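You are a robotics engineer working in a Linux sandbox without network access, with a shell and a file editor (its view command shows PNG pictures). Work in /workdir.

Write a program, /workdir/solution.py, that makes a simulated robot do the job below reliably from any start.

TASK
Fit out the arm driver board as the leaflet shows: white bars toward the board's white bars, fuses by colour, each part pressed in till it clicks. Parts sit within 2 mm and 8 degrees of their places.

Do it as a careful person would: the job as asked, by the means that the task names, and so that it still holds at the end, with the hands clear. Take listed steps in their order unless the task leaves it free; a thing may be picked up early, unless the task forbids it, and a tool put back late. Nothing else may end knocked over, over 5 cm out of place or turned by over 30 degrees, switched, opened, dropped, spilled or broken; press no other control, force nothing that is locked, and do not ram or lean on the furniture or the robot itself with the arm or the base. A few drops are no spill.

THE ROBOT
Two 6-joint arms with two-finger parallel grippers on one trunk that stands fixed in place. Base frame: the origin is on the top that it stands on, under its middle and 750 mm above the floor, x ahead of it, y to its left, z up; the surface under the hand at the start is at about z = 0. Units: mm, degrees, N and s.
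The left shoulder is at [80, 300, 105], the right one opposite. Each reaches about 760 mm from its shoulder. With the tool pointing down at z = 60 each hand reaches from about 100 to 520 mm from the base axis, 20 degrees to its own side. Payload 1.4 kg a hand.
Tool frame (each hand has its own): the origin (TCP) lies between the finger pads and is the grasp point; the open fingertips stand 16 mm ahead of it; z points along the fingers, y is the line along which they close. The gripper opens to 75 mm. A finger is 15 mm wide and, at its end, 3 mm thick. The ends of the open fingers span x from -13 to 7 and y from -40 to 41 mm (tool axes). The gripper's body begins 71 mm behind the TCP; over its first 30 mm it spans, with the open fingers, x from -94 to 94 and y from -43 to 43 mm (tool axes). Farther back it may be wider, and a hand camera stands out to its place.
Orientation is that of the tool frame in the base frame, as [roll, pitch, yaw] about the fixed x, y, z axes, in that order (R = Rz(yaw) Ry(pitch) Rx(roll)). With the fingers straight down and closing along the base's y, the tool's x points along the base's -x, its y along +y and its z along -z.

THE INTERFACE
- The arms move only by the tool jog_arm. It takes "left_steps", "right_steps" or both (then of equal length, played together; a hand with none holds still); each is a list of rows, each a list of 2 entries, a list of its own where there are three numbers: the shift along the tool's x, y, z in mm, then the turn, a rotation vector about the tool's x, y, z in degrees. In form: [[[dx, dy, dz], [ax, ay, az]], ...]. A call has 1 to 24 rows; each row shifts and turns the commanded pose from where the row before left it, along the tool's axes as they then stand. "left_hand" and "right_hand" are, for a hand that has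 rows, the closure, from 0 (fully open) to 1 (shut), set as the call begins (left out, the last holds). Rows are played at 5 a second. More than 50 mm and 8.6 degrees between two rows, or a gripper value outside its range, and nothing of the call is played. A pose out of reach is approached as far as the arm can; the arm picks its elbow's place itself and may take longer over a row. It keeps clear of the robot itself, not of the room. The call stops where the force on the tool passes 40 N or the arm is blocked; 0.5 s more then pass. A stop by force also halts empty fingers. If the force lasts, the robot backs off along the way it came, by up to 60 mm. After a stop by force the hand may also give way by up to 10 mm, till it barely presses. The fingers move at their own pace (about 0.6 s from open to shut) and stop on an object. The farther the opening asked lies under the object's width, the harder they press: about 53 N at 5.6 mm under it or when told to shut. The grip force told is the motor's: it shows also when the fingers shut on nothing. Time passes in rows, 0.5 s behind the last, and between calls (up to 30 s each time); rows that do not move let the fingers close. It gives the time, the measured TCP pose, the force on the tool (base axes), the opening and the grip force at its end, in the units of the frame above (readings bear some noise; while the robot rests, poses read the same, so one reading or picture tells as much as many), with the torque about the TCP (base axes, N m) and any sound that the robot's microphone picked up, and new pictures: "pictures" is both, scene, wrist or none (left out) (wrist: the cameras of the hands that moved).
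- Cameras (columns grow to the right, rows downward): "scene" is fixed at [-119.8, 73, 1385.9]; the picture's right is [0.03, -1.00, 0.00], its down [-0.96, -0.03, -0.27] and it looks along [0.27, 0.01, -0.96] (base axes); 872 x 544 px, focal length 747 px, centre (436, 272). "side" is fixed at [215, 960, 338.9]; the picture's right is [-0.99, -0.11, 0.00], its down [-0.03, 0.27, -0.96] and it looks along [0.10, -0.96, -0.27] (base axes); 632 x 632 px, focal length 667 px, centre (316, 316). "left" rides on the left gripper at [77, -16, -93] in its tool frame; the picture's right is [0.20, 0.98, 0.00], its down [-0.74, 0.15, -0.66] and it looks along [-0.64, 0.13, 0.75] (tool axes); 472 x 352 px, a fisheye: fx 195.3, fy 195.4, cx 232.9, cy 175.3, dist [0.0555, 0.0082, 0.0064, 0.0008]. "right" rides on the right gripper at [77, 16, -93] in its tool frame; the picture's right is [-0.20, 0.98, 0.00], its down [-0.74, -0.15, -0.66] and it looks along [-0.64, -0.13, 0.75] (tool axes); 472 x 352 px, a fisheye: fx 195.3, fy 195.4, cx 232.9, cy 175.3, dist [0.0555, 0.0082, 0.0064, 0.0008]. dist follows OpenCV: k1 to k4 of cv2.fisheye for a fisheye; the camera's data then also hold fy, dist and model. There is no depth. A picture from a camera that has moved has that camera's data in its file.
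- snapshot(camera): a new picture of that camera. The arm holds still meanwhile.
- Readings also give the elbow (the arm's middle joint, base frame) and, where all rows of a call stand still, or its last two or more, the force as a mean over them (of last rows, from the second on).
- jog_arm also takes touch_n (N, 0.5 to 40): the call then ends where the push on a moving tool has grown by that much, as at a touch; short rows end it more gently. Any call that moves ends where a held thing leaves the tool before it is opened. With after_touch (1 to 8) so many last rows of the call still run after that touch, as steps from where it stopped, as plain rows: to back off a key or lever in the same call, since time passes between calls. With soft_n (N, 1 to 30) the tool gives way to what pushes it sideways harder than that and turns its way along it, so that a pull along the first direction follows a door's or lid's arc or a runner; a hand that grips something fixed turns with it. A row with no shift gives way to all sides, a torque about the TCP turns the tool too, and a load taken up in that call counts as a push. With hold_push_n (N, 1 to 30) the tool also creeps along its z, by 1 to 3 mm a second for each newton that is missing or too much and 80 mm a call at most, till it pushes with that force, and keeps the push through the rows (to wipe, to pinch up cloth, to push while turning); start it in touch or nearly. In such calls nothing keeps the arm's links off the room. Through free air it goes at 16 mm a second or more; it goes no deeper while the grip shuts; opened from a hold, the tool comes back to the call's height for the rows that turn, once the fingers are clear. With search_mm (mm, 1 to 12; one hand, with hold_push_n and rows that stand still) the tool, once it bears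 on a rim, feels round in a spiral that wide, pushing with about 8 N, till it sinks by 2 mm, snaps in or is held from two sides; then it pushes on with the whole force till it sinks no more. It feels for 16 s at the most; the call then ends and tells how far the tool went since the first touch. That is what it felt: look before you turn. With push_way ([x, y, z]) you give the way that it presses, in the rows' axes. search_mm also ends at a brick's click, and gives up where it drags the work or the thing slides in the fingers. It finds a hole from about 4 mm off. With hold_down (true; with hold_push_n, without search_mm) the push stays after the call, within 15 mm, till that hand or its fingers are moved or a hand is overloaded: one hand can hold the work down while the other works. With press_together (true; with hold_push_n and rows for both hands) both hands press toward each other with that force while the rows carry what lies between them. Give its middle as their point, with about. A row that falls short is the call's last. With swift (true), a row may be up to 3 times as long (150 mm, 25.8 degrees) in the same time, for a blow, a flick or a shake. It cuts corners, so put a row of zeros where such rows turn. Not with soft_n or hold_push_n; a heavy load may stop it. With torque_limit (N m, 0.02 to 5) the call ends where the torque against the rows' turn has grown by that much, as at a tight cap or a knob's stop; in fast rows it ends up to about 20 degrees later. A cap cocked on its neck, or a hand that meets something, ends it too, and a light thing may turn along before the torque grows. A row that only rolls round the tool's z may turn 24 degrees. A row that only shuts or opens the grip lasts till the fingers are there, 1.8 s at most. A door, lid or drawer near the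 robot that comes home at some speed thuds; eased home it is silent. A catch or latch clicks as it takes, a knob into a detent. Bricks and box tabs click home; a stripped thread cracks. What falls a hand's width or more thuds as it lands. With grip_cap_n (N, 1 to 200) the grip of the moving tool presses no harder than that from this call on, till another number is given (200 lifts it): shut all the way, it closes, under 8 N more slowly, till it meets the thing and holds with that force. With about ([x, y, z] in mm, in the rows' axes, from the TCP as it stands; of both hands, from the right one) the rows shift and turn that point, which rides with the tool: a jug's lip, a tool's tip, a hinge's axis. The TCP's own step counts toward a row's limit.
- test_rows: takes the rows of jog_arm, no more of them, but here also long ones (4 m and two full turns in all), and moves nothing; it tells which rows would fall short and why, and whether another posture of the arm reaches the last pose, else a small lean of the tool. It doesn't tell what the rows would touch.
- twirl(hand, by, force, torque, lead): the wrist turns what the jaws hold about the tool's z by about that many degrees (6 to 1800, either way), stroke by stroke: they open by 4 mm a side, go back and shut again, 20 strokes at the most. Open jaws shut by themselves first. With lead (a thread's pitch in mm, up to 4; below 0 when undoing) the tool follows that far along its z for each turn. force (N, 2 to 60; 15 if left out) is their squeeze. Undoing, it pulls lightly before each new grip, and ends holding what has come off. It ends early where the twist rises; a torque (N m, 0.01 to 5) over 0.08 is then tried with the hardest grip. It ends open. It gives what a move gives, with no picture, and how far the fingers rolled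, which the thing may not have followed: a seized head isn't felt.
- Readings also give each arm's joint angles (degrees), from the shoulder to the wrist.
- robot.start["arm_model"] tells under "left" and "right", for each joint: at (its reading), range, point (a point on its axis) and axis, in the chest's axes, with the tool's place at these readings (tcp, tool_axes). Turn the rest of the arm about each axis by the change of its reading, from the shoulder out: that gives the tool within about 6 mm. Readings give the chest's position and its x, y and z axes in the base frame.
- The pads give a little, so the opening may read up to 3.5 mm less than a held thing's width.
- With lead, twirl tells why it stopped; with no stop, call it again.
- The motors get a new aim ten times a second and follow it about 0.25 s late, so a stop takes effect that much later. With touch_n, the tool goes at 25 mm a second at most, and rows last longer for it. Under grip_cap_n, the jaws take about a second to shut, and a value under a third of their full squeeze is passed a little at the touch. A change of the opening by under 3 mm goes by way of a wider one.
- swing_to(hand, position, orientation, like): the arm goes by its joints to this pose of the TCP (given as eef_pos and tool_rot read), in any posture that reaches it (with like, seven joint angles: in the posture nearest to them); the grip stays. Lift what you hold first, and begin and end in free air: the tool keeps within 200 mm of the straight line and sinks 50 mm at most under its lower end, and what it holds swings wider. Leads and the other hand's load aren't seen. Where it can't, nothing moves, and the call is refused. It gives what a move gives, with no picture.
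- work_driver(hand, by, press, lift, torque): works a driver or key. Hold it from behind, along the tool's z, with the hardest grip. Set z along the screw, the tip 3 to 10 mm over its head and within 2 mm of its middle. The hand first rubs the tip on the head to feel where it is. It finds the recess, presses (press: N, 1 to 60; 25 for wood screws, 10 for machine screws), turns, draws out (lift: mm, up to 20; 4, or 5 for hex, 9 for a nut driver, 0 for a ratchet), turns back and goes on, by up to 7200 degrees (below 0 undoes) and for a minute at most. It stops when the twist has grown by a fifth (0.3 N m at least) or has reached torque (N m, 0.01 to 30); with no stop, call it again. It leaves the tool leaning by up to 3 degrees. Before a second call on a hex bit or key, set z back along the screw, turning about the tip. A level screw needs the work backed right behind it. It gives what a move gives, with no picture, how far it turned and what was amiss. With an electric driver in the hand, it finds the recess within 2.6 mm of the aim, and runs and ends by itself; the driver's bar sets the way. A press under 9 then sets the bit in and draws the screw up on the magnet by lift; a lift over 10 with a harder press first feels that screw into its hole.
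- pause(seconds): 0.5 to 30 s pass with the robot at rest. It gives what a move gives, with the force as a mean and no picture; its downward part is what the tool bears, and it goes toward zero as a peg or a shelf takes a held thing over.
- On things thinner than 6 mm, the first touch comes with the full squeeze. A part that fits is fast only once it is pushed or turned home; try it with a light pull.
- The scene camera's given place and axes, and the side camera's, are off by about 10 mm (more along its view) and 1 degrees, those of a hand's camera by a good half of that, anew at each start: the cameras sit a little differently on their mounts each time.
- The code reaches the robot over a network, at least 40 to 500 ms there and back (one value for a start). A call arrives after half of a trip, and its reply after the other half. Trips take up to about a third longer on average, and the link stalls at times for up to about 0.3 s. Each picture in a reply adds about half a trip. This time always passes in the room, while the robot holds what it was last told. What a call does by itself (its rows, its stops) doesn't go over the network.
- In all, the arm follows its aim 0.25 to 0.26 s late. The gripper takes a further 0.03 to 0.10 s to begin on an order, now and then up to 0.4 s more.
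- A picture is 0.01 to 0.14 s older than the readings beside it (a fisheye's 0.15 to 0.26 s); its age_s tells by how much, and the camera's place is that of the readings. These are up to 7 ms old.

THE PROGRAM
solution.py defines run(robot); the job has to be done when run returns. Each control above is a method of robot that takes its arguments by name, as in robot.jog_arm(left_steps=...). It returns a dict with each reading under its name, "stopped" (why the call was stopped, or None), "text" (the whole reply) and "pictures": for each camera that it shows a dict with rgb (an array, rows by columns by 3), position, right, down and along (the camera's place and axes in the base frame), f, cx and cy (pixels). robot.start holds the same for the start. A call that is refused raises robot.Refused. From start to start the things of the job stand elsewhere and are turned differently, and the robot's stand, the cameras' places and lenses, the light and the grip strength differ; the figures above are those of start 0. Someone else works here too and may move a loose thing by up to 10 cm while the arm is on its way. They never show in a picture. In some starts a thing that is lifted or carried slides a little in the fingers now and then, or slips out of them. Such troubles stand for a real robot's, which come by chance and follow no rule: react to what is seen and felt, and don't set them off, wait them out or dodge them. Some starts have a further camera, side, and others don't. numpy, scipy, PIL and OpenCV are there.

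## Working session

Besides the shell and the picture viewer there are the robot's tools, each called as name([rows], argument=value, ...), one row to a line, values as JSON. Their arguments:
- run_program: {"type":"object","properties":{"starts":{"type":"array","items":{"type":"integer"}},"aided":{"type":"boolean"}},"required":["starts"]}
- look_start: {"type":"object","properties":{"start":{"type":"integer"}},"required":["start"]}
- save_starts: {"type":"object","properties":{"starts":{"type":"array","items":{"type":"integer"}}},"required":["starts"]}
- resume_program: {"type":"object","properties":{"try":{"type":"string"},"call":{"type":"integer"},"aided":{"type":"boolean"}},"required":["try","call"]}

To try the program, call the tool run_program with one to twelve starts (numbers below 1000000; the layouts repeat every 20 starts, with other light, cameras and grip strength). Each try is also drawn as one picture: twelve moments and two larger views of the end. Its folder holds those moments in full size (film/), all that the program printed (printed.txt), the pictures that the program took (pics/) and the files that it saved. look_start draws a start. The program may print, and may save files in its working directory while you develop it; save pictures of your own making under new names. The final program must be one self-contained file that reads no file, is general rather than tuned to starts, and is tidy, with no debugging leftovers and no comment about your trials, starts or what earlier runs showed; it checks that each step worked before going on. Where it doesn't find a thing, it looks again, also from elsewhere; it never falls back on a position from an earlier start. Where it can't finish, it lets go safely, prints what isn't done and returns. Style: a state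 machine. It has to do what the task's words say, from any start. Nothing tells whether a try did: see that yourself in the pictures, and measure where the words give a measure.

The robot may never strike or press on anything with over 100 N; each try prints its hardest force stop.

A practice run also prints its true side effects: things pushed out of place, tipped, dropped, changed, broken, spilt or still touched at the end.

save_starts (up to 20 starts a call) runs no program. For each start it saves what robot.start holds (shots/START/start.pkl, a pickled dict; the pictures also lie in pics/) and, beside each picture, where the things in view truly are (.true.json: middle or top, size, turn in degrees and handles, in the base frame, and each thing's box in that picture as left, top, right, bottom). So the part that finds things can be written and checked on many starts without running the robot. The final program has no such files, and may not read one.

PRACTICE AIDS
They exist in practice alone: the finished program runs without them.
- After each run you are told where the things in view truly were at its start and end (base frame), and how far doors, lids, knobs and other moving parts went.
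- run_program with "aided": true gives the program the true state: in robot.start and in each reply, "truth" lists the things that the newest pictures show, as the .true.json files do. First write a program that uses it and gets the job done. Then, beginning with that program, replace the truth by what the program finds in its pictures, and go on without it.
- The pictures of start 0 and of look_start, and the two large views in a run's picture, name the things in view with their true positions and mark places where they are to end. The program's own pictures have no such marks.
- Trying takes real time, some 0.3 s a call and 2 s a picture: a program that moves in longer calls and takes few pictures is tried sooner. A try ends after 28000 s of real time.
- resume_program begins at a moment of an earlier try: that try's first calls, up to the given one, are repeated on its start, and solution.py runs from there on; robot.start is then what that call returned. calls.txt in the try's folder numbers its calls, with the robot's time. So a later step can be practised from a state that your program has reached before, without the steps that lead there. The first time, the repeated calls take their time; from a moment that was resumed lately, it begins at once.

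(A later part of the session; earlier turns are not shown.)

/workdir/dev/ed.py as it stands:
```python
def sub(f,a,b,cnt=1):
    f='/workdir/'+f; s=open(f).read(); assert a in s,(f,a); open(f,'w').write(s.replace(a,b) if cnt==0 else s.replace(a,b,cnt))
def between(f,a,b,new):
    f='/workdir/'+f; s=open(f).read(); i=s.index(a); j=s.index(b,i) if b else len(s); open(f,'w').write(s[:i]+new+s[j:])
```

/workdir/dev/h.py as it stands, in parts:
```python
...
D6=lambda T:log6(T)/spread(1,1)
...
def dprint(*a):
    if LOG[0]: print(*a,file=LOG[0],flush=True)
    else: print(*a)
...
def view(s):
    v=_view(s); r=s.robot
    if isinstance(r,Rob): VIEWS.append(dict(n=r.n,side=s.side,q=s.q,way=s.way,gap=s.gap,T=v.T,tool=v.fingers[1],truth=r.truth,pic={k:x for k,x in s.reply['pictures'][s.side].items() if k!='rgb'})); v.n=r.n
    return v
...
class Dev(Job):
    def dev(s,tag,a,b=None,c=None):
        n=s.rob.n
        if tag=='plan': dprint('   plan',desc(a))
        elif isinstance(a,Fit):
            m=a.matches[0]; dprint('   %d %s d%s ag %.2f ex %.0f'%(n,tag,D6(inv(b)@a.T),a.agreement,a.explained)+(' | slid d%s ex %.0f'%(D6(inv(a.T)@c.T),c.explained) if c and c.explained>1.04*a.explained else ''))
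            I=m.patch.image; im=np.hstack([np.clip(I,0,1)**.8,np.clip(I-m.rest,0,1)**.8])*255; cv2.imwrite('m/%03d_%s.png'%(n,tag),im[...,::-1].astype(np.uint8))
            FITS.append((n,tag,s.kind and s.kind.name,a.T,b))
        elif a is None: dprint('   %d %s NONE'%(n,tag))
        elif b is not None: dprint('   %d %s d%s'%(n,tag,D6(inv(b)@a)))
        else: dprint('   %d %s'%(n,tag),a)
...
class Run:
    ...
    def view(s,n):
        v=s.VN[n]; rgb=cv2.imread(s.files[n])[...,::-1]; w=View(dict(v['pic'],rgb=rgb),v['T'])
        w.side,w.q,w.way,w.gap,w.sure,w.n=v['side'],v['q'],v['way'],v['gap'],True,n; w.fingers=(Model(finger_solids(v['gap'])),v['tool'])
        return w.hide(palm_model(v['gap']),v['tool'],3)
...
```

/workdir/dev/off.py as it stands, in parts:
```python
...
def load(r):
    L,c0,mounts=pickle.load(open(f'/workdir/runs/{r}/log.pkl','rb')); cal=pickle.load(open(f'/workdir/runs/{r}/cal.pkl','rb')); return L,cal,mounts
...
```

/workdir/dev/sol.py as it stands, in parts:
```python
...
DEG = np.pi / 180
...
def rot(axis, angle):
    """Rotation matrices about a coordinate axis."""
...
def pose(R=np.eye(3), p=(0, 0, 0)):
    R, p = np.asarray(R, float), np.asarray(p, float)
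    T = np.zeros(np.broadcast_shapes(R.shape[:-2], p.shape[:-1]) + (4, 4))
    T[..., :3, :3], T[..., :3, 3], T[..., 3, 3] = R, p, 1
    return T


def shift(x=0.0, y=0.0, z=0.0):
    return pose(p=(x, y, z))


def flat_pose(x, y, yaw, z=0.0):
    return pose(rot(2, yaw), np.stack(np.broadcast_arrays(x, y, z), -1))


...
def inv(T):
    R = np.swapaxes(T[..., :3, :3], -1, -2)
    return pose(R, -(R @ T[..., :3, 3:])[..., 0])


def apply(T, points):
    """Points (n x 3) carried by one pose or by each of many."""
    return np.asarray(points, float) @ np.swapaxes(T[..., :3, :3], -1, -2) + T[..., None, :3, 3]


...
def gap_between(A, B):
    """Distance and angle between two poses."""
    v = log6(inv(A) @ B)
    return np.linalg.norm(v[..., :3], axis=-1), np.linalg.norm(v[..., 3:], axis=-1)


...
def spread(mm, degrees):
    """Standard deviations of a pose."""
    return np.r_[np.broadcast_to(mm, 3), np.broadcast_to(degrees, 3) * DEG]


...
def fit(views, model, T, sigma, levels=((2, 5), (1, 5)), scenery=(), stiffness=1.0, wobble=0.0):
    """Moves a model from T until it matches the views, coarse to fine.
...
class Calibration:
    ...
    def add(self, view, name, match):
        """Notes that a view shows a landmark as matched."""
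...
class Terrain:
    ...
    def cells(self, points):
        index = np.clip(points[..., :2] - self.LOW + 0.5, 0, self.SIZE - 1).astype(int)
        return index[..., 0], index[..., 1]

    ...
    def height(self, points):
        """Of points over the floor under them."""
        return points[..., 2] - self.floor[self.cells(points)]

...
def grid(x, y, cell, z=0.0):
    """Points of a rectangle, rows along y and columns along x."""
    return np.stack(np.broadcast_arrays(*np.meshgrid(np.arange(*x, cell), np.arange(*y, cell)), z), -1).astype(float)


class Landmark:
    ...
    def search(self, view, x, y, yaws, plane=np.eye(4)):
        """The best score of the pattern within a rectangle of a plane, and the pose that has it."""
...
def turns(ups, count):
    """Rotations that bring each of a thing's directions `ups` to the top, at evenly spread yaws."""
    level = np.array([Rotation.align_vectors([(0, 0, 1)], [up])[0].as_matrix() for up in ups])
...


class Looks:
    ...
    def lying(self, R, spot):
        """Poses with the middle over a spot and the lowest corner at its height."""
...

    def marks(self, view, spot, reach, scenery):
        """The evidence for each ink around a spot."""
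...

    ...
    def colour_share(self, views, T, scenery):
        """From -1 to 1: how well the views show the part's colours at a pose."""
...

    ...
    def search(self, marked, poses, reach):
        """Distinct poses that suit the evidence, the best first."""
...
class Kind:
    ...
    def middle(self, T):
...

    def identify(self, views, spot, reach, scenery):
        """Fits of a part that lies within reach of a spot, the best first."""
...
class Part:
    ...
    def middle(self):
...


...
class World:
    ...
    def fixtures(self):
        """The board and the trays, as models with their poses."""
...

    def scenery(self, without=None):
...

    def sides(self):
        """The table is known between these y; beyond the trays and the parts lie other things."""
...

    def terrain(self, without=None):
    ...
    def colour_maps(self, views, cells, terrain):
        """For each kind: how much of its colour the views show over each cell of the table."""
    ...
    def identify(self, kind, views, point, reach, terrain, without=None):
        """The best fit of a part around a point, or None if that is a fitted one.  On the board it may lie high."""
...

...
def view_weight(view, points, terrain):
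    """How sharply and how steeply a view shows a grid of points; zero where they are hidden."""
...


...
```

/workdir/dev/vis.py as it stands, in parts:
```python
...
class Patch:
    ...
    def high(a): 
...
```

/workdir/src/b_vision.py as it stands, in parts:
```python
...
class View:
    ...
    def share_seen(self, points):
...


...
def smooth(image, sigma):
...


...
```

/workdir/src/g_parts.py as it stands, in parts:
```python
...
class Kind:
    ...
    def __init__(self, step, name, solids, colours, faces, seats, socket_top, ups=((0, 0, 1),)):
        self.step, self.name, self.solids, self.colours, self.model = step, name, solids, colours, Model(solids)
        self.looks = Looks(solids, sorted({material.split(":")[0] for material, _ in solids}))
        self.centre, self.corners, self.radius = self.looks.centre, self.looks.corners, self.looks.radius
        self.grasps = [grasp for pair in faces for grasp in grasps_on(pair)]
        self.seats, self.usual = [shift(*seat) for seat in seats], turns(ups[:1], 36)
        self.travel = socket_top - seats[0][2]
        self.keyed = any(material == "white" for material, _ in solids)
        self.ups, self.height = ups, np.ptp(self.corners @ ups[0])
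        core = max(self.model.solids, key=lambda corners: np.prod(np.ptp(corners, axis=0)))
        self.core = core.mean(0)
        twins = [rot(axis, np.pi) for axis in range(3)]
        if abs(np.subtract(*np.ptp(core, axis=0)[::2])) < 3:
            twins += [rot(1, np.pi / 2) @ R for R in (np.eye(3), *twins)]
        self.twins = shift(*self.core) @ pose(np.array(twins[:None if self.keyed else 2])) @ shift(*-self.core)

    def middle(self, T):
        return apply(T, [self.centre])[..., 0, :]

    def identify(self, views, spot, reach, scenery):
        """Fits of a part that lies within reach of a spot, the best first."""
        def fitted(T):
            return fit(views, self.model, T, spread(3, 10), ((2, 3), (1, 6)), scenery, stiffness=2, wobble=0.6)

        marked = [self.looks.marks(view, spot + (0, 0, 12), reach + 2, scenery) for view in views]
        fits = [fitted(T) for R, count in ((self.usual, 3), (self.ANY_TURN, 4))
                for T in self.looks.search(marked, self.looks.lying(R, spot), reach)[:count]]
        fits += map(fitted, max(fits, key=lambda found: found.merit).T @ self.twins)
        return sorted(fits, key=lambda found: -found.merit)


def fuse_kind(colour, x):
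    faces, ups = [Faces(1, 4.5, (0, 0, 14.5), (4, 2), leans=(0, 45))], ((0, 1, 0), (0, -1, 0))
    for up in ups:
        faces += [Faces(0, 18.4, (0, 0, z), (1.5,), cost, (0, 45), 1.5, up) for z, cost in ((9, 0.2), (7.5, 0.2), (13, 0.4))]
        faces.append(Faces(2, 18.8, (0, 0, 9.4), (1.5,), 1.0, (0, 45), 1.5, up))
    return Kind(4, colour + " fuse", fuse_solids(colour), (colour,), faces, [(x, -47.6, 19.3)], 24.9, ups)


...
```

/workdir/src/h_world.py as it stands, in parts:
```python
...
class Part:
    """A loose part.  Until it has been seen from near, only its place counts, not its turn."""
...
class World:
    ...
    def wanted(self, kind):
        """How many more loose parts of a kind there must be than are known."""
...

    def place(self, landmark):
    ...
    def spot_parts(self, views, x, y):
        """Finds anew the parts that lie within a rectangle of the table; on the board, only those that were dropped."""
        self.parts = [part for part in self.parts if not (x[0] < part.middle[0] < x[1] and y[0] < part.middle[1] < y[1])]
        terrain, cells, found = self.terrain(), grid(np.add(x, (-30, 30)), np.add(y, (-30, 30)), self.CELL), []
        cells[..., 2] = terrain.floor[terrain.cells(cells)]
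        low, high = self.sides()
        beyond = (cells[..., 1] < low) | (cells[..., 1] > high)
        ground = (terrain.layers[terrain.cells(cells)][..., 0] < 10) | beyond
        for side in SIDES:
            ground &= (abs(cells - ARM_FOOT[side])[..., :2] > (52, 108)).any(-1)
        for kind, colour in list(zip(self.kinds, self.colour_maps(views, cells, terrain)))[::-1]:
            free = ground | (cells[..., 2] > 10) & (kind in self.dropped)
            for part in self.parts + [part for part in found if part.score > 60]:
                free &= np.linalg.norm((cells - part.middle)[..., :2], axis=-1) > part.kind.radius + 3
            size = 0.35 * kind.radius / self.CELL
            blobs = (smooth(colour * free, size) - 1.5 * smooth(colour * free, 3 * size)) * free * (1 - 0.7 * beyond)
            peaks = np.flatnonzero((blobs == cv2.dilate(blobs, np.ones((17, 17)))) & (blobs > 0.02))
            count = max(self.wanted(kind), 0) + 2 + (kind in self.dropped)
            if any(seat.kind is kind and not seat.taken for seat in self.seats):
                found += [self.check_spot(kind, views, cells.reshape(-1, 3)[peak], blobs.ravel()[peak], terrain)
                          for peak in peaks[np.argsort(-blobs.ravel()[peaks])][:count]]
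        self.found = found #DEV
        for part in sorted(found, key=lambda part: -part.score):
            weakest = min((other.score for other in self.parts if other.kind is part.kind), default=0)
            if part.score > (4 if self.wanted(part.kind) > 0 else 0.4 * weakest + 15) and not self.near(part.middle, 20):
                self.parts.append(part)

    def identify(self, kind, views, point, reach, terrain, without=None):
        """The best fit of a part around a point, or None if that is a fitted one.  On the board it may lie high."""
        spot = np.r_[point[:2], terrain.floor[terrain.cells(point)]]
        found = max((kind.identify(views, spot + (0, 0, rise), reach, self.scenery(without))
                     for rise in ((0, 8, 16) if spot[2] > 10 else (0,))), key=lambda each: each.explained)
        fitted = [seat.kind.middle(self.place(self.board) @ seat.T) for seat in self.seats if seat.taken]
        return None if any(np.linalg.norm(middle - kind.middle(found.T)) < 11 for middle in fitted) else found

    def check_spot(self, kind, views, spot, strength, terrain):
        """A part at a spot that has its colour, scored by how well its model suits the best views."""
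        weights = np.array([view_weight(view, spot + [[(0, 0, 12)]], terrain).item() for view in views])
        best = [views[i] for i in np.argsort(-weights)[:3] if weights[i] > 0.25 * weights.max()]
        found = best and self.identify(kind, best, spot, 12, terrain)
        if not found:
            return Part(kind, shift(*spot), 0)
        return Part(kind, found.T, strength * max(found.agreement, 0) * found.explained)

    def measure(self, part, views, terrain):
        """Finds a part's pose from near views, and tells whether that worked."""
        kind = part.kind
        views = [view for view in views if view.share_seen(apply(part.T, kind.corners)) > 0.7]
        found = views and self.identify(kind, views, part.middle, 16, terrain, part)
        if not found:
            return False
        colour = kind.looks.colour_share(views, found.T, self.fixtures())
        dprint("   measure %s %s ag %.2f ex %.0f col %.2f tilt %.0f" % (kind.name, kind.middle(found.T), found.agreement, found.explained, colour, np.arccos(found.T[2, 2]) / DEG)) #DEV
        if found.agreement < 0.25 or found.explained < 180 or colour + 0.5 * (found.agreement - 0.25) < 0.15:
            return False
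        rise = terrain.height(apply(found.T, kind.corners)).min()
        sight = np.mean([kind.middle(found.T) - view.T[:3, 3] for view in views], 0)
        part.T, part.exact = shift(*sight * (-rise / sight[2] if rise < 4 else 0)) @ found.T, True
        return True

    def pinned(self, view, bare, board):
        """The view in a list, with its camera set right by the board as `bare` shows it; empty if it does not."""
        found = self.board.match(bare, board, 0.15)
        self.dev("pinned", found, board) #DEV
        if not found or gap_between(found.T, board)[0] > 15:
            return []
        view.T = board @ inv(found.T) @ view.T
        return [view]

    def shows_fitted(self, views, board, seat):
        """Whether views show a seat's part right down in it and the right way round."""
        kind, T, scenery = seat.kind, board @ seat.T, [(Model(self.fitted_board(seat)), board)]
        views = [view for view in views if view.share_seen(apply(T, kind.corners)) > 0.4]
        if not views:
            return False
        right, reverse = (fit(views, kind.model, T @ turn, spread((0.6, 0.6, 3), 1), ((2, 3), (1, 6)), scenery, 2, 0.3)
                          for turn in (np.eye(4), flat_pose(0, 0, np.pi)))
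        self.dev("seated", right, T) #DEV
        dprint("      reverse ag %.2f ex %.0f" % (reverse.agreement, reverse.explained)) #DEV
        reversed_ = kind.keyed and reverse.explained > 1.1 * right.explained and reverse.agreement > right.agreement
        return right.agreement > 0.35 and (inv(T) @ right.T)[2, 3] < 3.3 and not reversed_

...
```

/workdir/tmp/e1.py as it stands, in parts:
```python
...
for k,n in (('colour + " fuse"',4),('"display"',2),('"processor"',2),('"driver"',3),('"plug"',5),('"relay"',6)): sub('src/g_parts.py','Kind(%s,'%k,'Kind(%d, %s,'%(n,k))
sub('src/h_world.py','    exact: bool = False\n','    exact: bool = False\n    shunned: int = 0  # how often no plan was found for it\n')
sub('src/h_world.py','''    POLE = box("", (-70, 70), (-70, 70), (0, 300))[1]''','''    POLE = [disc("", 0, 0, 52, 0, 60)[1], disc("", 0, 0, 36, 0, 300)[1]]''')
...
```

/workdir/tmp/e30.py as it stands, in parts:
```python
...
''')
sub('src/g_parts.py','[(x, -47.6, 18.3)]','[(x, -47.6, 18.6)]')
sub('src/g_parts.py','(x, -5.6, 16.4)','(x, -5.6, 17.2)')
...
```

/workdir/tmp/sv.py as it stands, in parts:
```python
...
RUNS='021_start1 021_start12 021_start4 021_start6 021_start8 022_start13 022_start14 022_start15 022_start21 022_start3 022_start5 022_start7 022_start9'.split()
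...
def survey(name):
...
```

View /workdir/tmp/s.png

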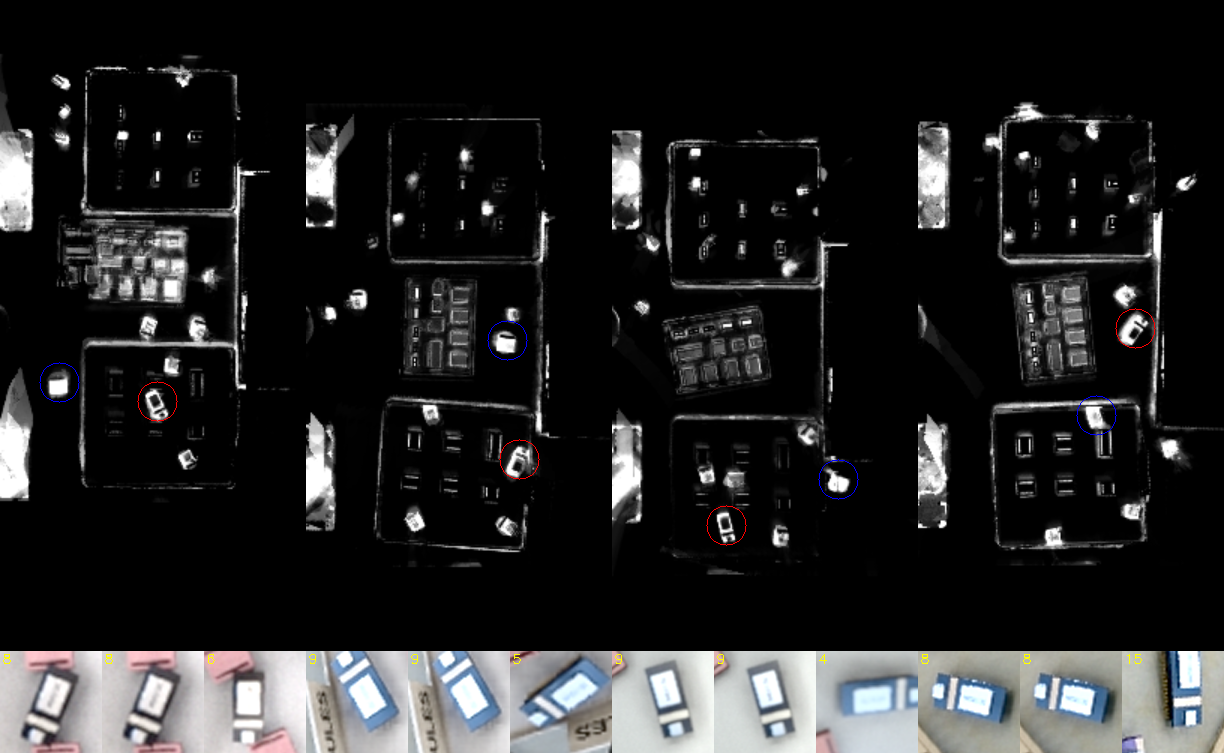

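```bash
cd /workdir; cat > tmp/s2.py <<'E'
from sv import *
out=[]
for name in RUNS[int(sys.argv[1])::2]:
    r,w,views,truth=survey(name); views=list({v.n:v for v in views}.values()); w.parts=[]
    x,y=(70,620),np.add(w.sides(),(-80,80)); terrain,cells=w.terrain(),grid(np.add(x,(-30,30)),np.add(y,(-30,30)),3.)
    cells[...,2]=terrain.floor[terrain.cells(cells)]; low,high=w.sides(); beyond=(cells[...,1]<low)|(cells[...,1]>high)
    ground=(terrain.layers[terrain.cells(cells)][...,0]<10)|beyond
    for side in SIDES: ground&=(abs(cells-ARM_FOOT[side])[...,:2]>(52,108)).any(-1)
    for kind,colour in zip(w.kinds,w.colour_maps(views,cells,terrain)):
        free=ground; size=0.35*kind.radius/3
        blobs=(smooth(colour*free,size)-1.5*smooth(colour*free,3*size))*free*(1-0.7*beyond)
        peaks=np.flatnonzero((blobs==cv2.dilate(blobs,np.ones((17,17))))&(blobs>0.02))
        for rank,peak in enumerate(peaks[np.argsort(-blobs.ravel()[peaks])][:10 if kind.step==2 else len(kind.seats)+3]):
            spot=cells.reshape(-1,3)[peak]
            ws=np.array([view_weight(v,spot+[[(0,0,12)]],terrain).item() for v in views]); best=[views[i] for i in np.argsort(-ws)[:3] if ws[i]>0.25*ws.max()]
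            if not best: continue
            f=kind.identify(best,spot,12,w.scenery())[0]; m=kind.middle(f.T); t=min(truth,key=lambda t:np.linalg.norm(t[1][:2]-m[:2])); d=np.linalg.norm(t[1][:2]-m[:2])
            out.append(dict(run=name,kind=kind.name,rank=rank,spot=spot,m=m,st=blobs.ravel()[peak],merit=f.merit,sup=f.support,ex=f.explained,ag=f.agreement,col=kind.looks.colour_share(best,f.T,w.fixtures()),what=t[0] if d<22 else None,nv=len(best),w=ws.max()))
    for k,c,t in truth:
        if not any(o['run']==name and o['kind']==k==o['what'] and np.linalg.norm(o['m'][:2]-c[:2])<22 for o in out): print('missed',name,k,c,t)
pickle.dump(out,open('tmp/s2_%s.pkl'%sys.argv[1],'wb'))
E
export OMP_NUM_THREADS=1 OPENBLAS_NUM_THREADS=1; python3 tmp/s2.py 0 > tmp/o0.txt 2>&1 & python3 tmp/s2.py 1 > tmp/o1.txt 2>&1; wait; cat tmp/o0.txt tmp/o1.txt; cat > tmp/s3.py <<'E'
import pickle,numpy as np
np.set_printoptions(linewidth=200,suppress=True,precision=2)
D=pickle.load(open('tmp/s2_0.pkl','rb'))+pickle.load(open('tmp/s2_1.pkl','rb'))
for k in dict.fromkeys(d['kind'] for d in D):
    for lab,f in (('true',lambda d:d['what']==k),('other',lambda d:d['what'] not in(None,k)),('none',lambda d:d['what'] is None)):
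        A=np.array([[d[x] for x in ('rank','st','merit','sup','col')] for d in D if d['kind']==k and f(d)])
        if len(A): print('%11s %5s %3d'%(k,lab,len(A)),*['%s %s'%(n,np.percentile(A[:,i],[0,10,50] if lab=='true' else [50,90,100]).round(2 if i!=2 else 0)) for i,n in enumerate(('rank','st','merit','sup','col')) if i or lab=='true'],'maxrank %d'%A[:,0].max() if lab=='true' else '')
E
python3 tmp/s3.py
```

```text
missed 021_start1 plug [ 376. -447.   11.] 90
missed 021_start1 plug [ 332. -447.   11.] 90
missed 021_start1 plug [ 294. -448.   10.] 90
missed 021_start1 plug [ 250. -448.   10.] 90
missed 021_start1 plug [ 212. -449.    9.] 90
missed 021_start4 plug [ 250. -748.   10.] 90
missed 021_start8 plug [ 376. -647.   11.] 90
missed 021_start8 plug [ 250. -648.   10.] 90
missed 022_start14 plug [ 294. -648.   10.] 90
missed 022_start14 plug [ 376. -647.   11.] 90
missed 022_start14 plug [ 250. -648.   10.] 90
missed 022_start14 plug [ 212. -649.    9.] 90
missed 022_start21 plug [ 376. -447.   11.] 90
missed 022_start21 plug [ 332. -447.   11.] 90
missed 022_start21 plug [ 250. -448.   10.] 90
missed 022_start21 plug [ 294. -448.   10.] 90
missed 022_start5 plug [ 326. -497.   11.] 90
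missed 022_start5 processor [269. 401.  12.] 0
missed 022_start5 plug [ 244. -498.   10.] 90
missed 022_start5 plug [ 282. -497.   11.] 90
missed 022_start9 plug [ 332. -547.   11.] 90
missed 022_start9 plug [ 294. -548.   10.] 90
missed 022_start9 plug [ 250. -548.   10.] 90
missed 022_start9 plug [ 212. -549.    9.] 90
missed 021_start12 plug [ 376. -547.   11.] 90
missed 021_start12 plug [ 332. -547.   11.] 90
missed 021_start12 plug [ 250. -548.   10.] 90
missed 021_start12 plug [ 294. -548.   10.] 90
missed 021_start12 plug [ 168. -549.    9.] 90
missed 021_start12 plug [ 130. -546.   10.] 90
missed 021_start6 plug [ 212. -599.    9.] 90
missed 021_start6 plug [ 332. -597.   11.] 90
missed 021_start6 plug [ 376. -597.   11.] 90
missed 021_start6 plug [ 250. -598.   10.] 90
missed 021_start6 plug [ 294. -598.   10.] 90
missed 022_start13 plug [ 332. -647.   11.] 90
missed 022_start13 plug [ 250. -648.   10.] 90
missed 022_start15 plug [ 294. -548.   10.] 90
missed 022_start15 plug [ 332. -547.   11.] 90
missed 022_start15 plug [ 376. -547.   11.] 90
missed 022_start15 plug [ 250. -548.   10.] 90
missed 022_start15 plug [ 212. -549.    9.] 90
missed 022_start3 plug [ 212. -599.    9.] 90
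missed 022_start3 plug [ 332. -597.   11.] 90
missed 022_start3 plug [ 376. -597.   11.] 90
missed 022_start3 red fuse [ 347. -460.    6.] 87
missed 022_start3 plug [ 250. -598.   10.] 90
missed 022_start3 plug [ 294. -598.   10.] 90
    display  true  13 rank [0. 0. 0.] st [0.22 0.25 0.34] merit [1090. 1117. 1725.] sup [0.49 0.51 0.76] col [-0.1   0.08  0.31] maxrank 9
    display other 111 st [0.25 0.31 0.36] merit [-90. 132. 292.] sup [0.18 0.26 0.35] col [-0.1   0.01  0.24] 
    display  none   6 st [0.22 0.29 0.3 ] merit [-142.   15.   22.] sup [0.18 0.22 0.24] col [-0.12 -0.05 -0.04] 
  processor  true  12 rank [1.  4.1 6. ] st [0.17 0.18 0.21] merit [1351. 2230. 2872.] sup [0.57 0.66 0.78] col [0.24 0.27 0.39] maxrank 9
  processor other 113 st [0.23 0.32 0.42] merit [-198.  136.  655.] sup [0.17 0.29 0.45] col [0.05 0.18 0.33] 
  processor  none   5 st [0.21 0.24 0.25] merit [-295.  -78.  -17.] sup [0.15 0.2  0.21] col [-0.07  0.31  0.41] 
     driver  true  52 rank [0.  0.  1.5] st [0.09 0.12 0.17] merit [ 506.  814. 1179.] sup [0.42 0.68 0.82] col [0.11 0.18 0.3 ] maxrank 3
     driver other  13 st [0.02 0.03 0.04] merit [432. 653. 698.] sup [0.35 0.4  0.44] col [0.03 0.09 0.12] 
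     driver  none   3 st [0.02 0.02 0.02] merit [153. 318. 359.] sup [0.29 0.33 0.34] col [0.01 0.02 0.02] 
   red fuse  true  12 rank [0. 0. 0.] st [0.09 0.24 0.3 ] merit [543. 814. 967.] sup [0.54 0.83 0.9 ] col [0.01 0.38 0.48] maxrank 0
   red fuse other  28 st [0.05 0.08 0.29] merit [ 253.  365. 1011.] sup [0.41 0.53 0.86] col [0.07 0.13 0.54] 
   red fuse  none  11 st [0.04 0.04 0.09] merit [150. 481. 485.] sup [0.44 0.59 0.62] col [-0.29 -0.07 -0.05] 
  blue fuse  true  13 rank [0. 0. 0.] st [0.21 0.23 0.37] merit [574. 602. 800.] sup [0.69 0.7  0.87] col [0.36 0.39 0.66] maxrank 1
  blue fuse other  21 st [0.11 0.15 0.23] merit [224. 363. 439.] sup [0.34 0.47 0.67] col [0.29 0.66 0.82] 
  blue fuse  none  18 st [0.08 0.15 0.21] merit [ 24. 304. 484.] sup [0.48 0.71 0.78] col [0.11 0.52 0.75] 
yellow fuse  true  13 rank [0. 0. 0.] st [0.1  0.36 0.44] merit [332. 576. 774.] sup [0.38 0.76 0.83] col [-0.07  0.57  0.77] maxrank 2
yellow fuse other  31 st [0.11 0.16 0.18] merit [349. 445. 524.] sup [0.52 0.61 0.67] col [0.31 0.42 0.51] 
yellow fuse  none   2 st [0.05 0.08 0.09] merit [235. 331. 355.] sup [0.32 0.44 0.47] col [-0.    0.26  0.32] 
       plug  true  26 rank [0.  0.  0.5] st [0.12 0.13 0.19] merit [ 471.  759. 1205.] sup [0.59 0.65 0.78] col [0.01 0.1  0.25] maxrank 1
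       plug other   6 st [0.03 0.04 0.05] merit [ 55. 179. 252.] sup [0.17 0.2  0.21] col [-0.03 -0.01 -0.01] 
       plug  none  13 st [0.03 0.08 0.11] merit [-139.  -21.  130.] sup [0.15 0.17 0.19] col [-0.1   0.05  0.12] 
      relay  true  26 rank [0.  0.  0.5] st [0.21 0.22 0.28] merit [ 900. 1028. 1353.] sup [0.58 0.6  0.76] col [0.17 0.31 0.44] maxrank 1
      relay other  19 st [0.08 0.11 0.13] merit [-82. 281. 425.] sup [0.24 0.42 0.53] col [-0.06  0.02  0.1 ] 
      relay  none   4 st [0.08 0.16 0.17] merit [178. 419. 492.] sup [0.31 0.5  0.54] col [0.09 0.15 0.16] 
```

```bash
cd /workdir; PYTHONPATH=dev python3 - <<'E'
from ed import *
f='src/g_parts.py'
between(f,"        twins = [rot(axis","\n    def middle",'''        twins = [np.eye(3)] + [rot(axis, np.pi) for axis in range(3 if self.keyed else 2)]
        if abs(np.subtract(*np.ptp(core, axis=0)[::2])) < 3:
            twins += [rot(1, np.pi / 2) @ R for R in twins]
        self.twins = shift(*self.core) @ pose(np.array(twins)) @ shift(*-self.core)
''')
between(f,"    def identify(self, views","\n\ndef fuse_kind",'''    def differ(self, A, B):
        """Whether the part is turned quite differently in two poses."""
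        same = [B] if self.keyed else [B, B @ flat_pose(0, 0, np.pi)]
        return gap_between(A, np.array(same))[1].min() > 30 * DEG

    def identify(self, views, spot, reach, scenery):
        """Fits of a part that lies within reach of a spot."""
        def fitted(T):
            return fit(views, self.model, T, spread(3, 10), ((2, 3), (1, 6)), scenery, stiffness=2, wobble=0.6)

        marked = [self.looks.marks(view, spot + (0, 0, 12), reach + 2, scenery) for view in views]
        fits = [fitted(T) for R, count in ((self.usual, 3), (self.ANY_TURN, 4))
                for T in self.looks.search(marked, self.looks.lying(R, spot), reach)[:count]]
        return fits + [fitted(T) for T in max(fits, key=lambda found: found.merit).T @ self.twins[1:]]

    def mistake(self, views, T, scenery, closing=None):
        """If the views show plainly that the part at T lies another way round, the turn that leads to that.

        Fingers that are shut on the part along `closing`, in its own axes, rule out some turns.
        """
        twins = [twin for twin in self.twins if closing is None or abs(closing @ twin[:3, :3] @ closing) > 0.7]
        fits = [fit(views, self.model, T @ twin, spread(2, 3), ((2, 2), (1, 5)), scenery, 2, 0.3) for twin in twins]
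        best = max(fits, key=lambda found: found.merit)
        dprint("      twins", np.round([found.merit for found in fits])) #DEV
        return inv(T) @ best.T if (best.merit - fits[0].merit) * len(views) > 270 and best.support > 0.35 else None
''')
f='src/h_world.py'
sub(f,"if part.score > 60]:","if part.score > 100]:")
sub(f,"count = max(self.wanted(kind), 0) + 2 + (kind in self.dropped)","count = max(self.wanted(kind), 0) + 2 * len(kind.colours) + (kind in self.dropped)")
between(f,"    def identify(self, kind","    def pinned(",'''    def identify(self, kind, views, point, reach, terrain, without=None):
        """Fits of a part around a point, the best first; none if that is a fitted one.  On the board it may lie high."""
        spot, rises = np.r_[point[:2], terrain.floor[terrain.cells(point)]], (0, 8, 16)
        fits = sorted((found for rise in rises[:3 if spot[2] > 10 else 1]
                       for found in kind.identify(views, spot + (0, 0, rise), reach, self.scenery(without))),
                      key=lambda found: -found.merit)
        fitted = [seat.kind.middle(self.place(self.board) @ seat.T) for seat in self.seats if seat.taken]
        return [] if any(np.linalg.norm(middle - kind.middle(fits[0].T)) < 11 for middle in fitted) else fits

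    def check_spot(self, kind, views, spot, strength, terrain):
        """A part at a spot that has its colour, scored by how well its model suits the best views."""
        weights = np.array([view_weight(view, spot + [[(0, 0, 12)]], terrain).item() for view in views])
        best = [views[i] for i in np.argsort(-weights)[:3] if weights[i] > 0.25 * weights.max()]
        for found in best and self.identify(kind, best, spot, 12, terrain):
            return Part(kind, found.T, np.sqrt(strength) * max(found.support - 0.25, 0) * found.merit)
        return Part(kind, shift(*spot), 0)

    def measure(self, part, views, terrain):
        """Finds a part's pose from near views.  Returns it with any others that suit nearly as well, or nothing."""
        kind = part.kind
        views = [view for view in views if view.share_seen(apply(part.T, kind.corners)) > 0.7]
        fits = views and self.identify(kind, views, part.middle, 16, terrain, part)
        if not fits:
            return []
        best = fits[0]
        colour = kind.looks.colour_share(views, best.T, self.fixtures())
        rivals = [found.T for found in fits if (best.merit - found.merit) * len(views) < 280 and kind.differ(found.T, best.T)]
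        dprint("   measure %s %s sup %.2f merit %.0f col %.2f tilt %.0f rivals %d" % (kind.name, kind.middle(best.T), best.support, best.merit, colour, np.arccos(best.T[2, 2]) / DEG, len(rivals))) #DEV
        if best.support < 0.42 or best.merit < 380 or colour + best.support < 0.62:
            return []
        rise = terrain.height(apply(best.T, kind.corners)).min()
        sight = np.mean([kind.middle(best.T) - view.T[:3, 3] for view in views], 0)
        part.T, part.exact = shift(*sight * (-rise / sight[2] if rise < 4 else 0)) @ best.T, True
        return [part.T] + rivals

''')
sub(f,'''        dprint("      reverse ag %.2f ex %.0f" % (reverse.agreement, reverse.explained)) #DEV
        reversed_ = kind.keyed and reverse.explained > 1.1 * right.explained and reverse.agreement > right.agreement
        return right.agreement > 0.35 and''','''        dprint("      reverse merit %.0f" % reverse.merit) #DEV
        reversed_ = kind.keyed and reverse.merit > right.merit + 100
        return right.support > 0.33 and''')
sub('dev/h.py',"d%s ag %.2f ex %.0f'%(n,tag,D6(inv(b)@a.T),a.agreement,a.explained)","d%s ag %.2f ex %.0f sup %.2f merit %.0f'%(n,tag,D6(inv(b)@a.T),a.agreement,a.explained,a.support,a.merit)")
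E
./build.sh; cat > tmp/s4.py <<'E'
from sv import *
for name in RUNS[int(sys.argv[1])::2]:
    r,w,views,truth=survey(name); views=list({v.n:v for v in views}.values()); w.parts=[]; t0=time.time()
    truth=[t for t in truth if not(t[0]=='plug' and t[2]==90 and t[1][1]<w.sides()[0]+30 and round(t[1][1])%50 in(0,1,2,3,4))]
    w.spot_parts(views,(70,620),np.add(w.sides(),(-80,80)))
    near=lambda p,t:p.kind.name==t[0] and np.linalg.norm(p.middle[:2]-t[1][:2])<22
    print(name,'%.0fs'%(time.time()-t0),len(w.parts),'least true %.0f'%min(p.score for p in w.parts if any(near(p,t) for t in truth)),'MISSED',[(t[0],t[1]) for t in truth if not any(near(p,t) for p in w.parts)],'FALSE',[(p.kind.name,p.middle.round(),round(p.score)) for p in w.parts if not any(near(p,t) for t in truth)])
E
export OMP_NUM_THREADS=1 OPENBLAS_NUM_THREADS=1; python3 tmp/s4.py 0 > tmp/o0.txt 2>&1 & python3 tmp/s4.py 1 > tmp/o1.txt 2>&1; wait; cat tmp/o0.txt tmp/o1.txt
```

```text
021_start1 25s 13 least true 109 MISSED [] FALSE []
021_start4 28s 13 least true 128 MISSED [] FALSE []
021_start8 24s 13 least true 159 MISSED [] FALSE []
022_start14 29s 13 least true 128 MISSED [] FALSE []
022_start21 25s 13 least true 145 MISSED [] FALSE []
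022_start5 28s 13 least true 89 MISSED [] FALSE []
022_start9 26s 13 least true 140 MISSED [] FALSE []
021_start12 30s 13 least true 36 MISSED [] FALSE []
021_start6 26s 13 least true 47 MISSED [] FALSE []
022_start13 26s 13 least true 14 MISSED [] FALSE []
022_start15 26s 13 least true 132 MISSED [] FALSE []
022_start3 24s 13 least true 205 MISSED [] FALSE []
022_start7 25s 13 least true 145 MISSED [] FALSE []
```

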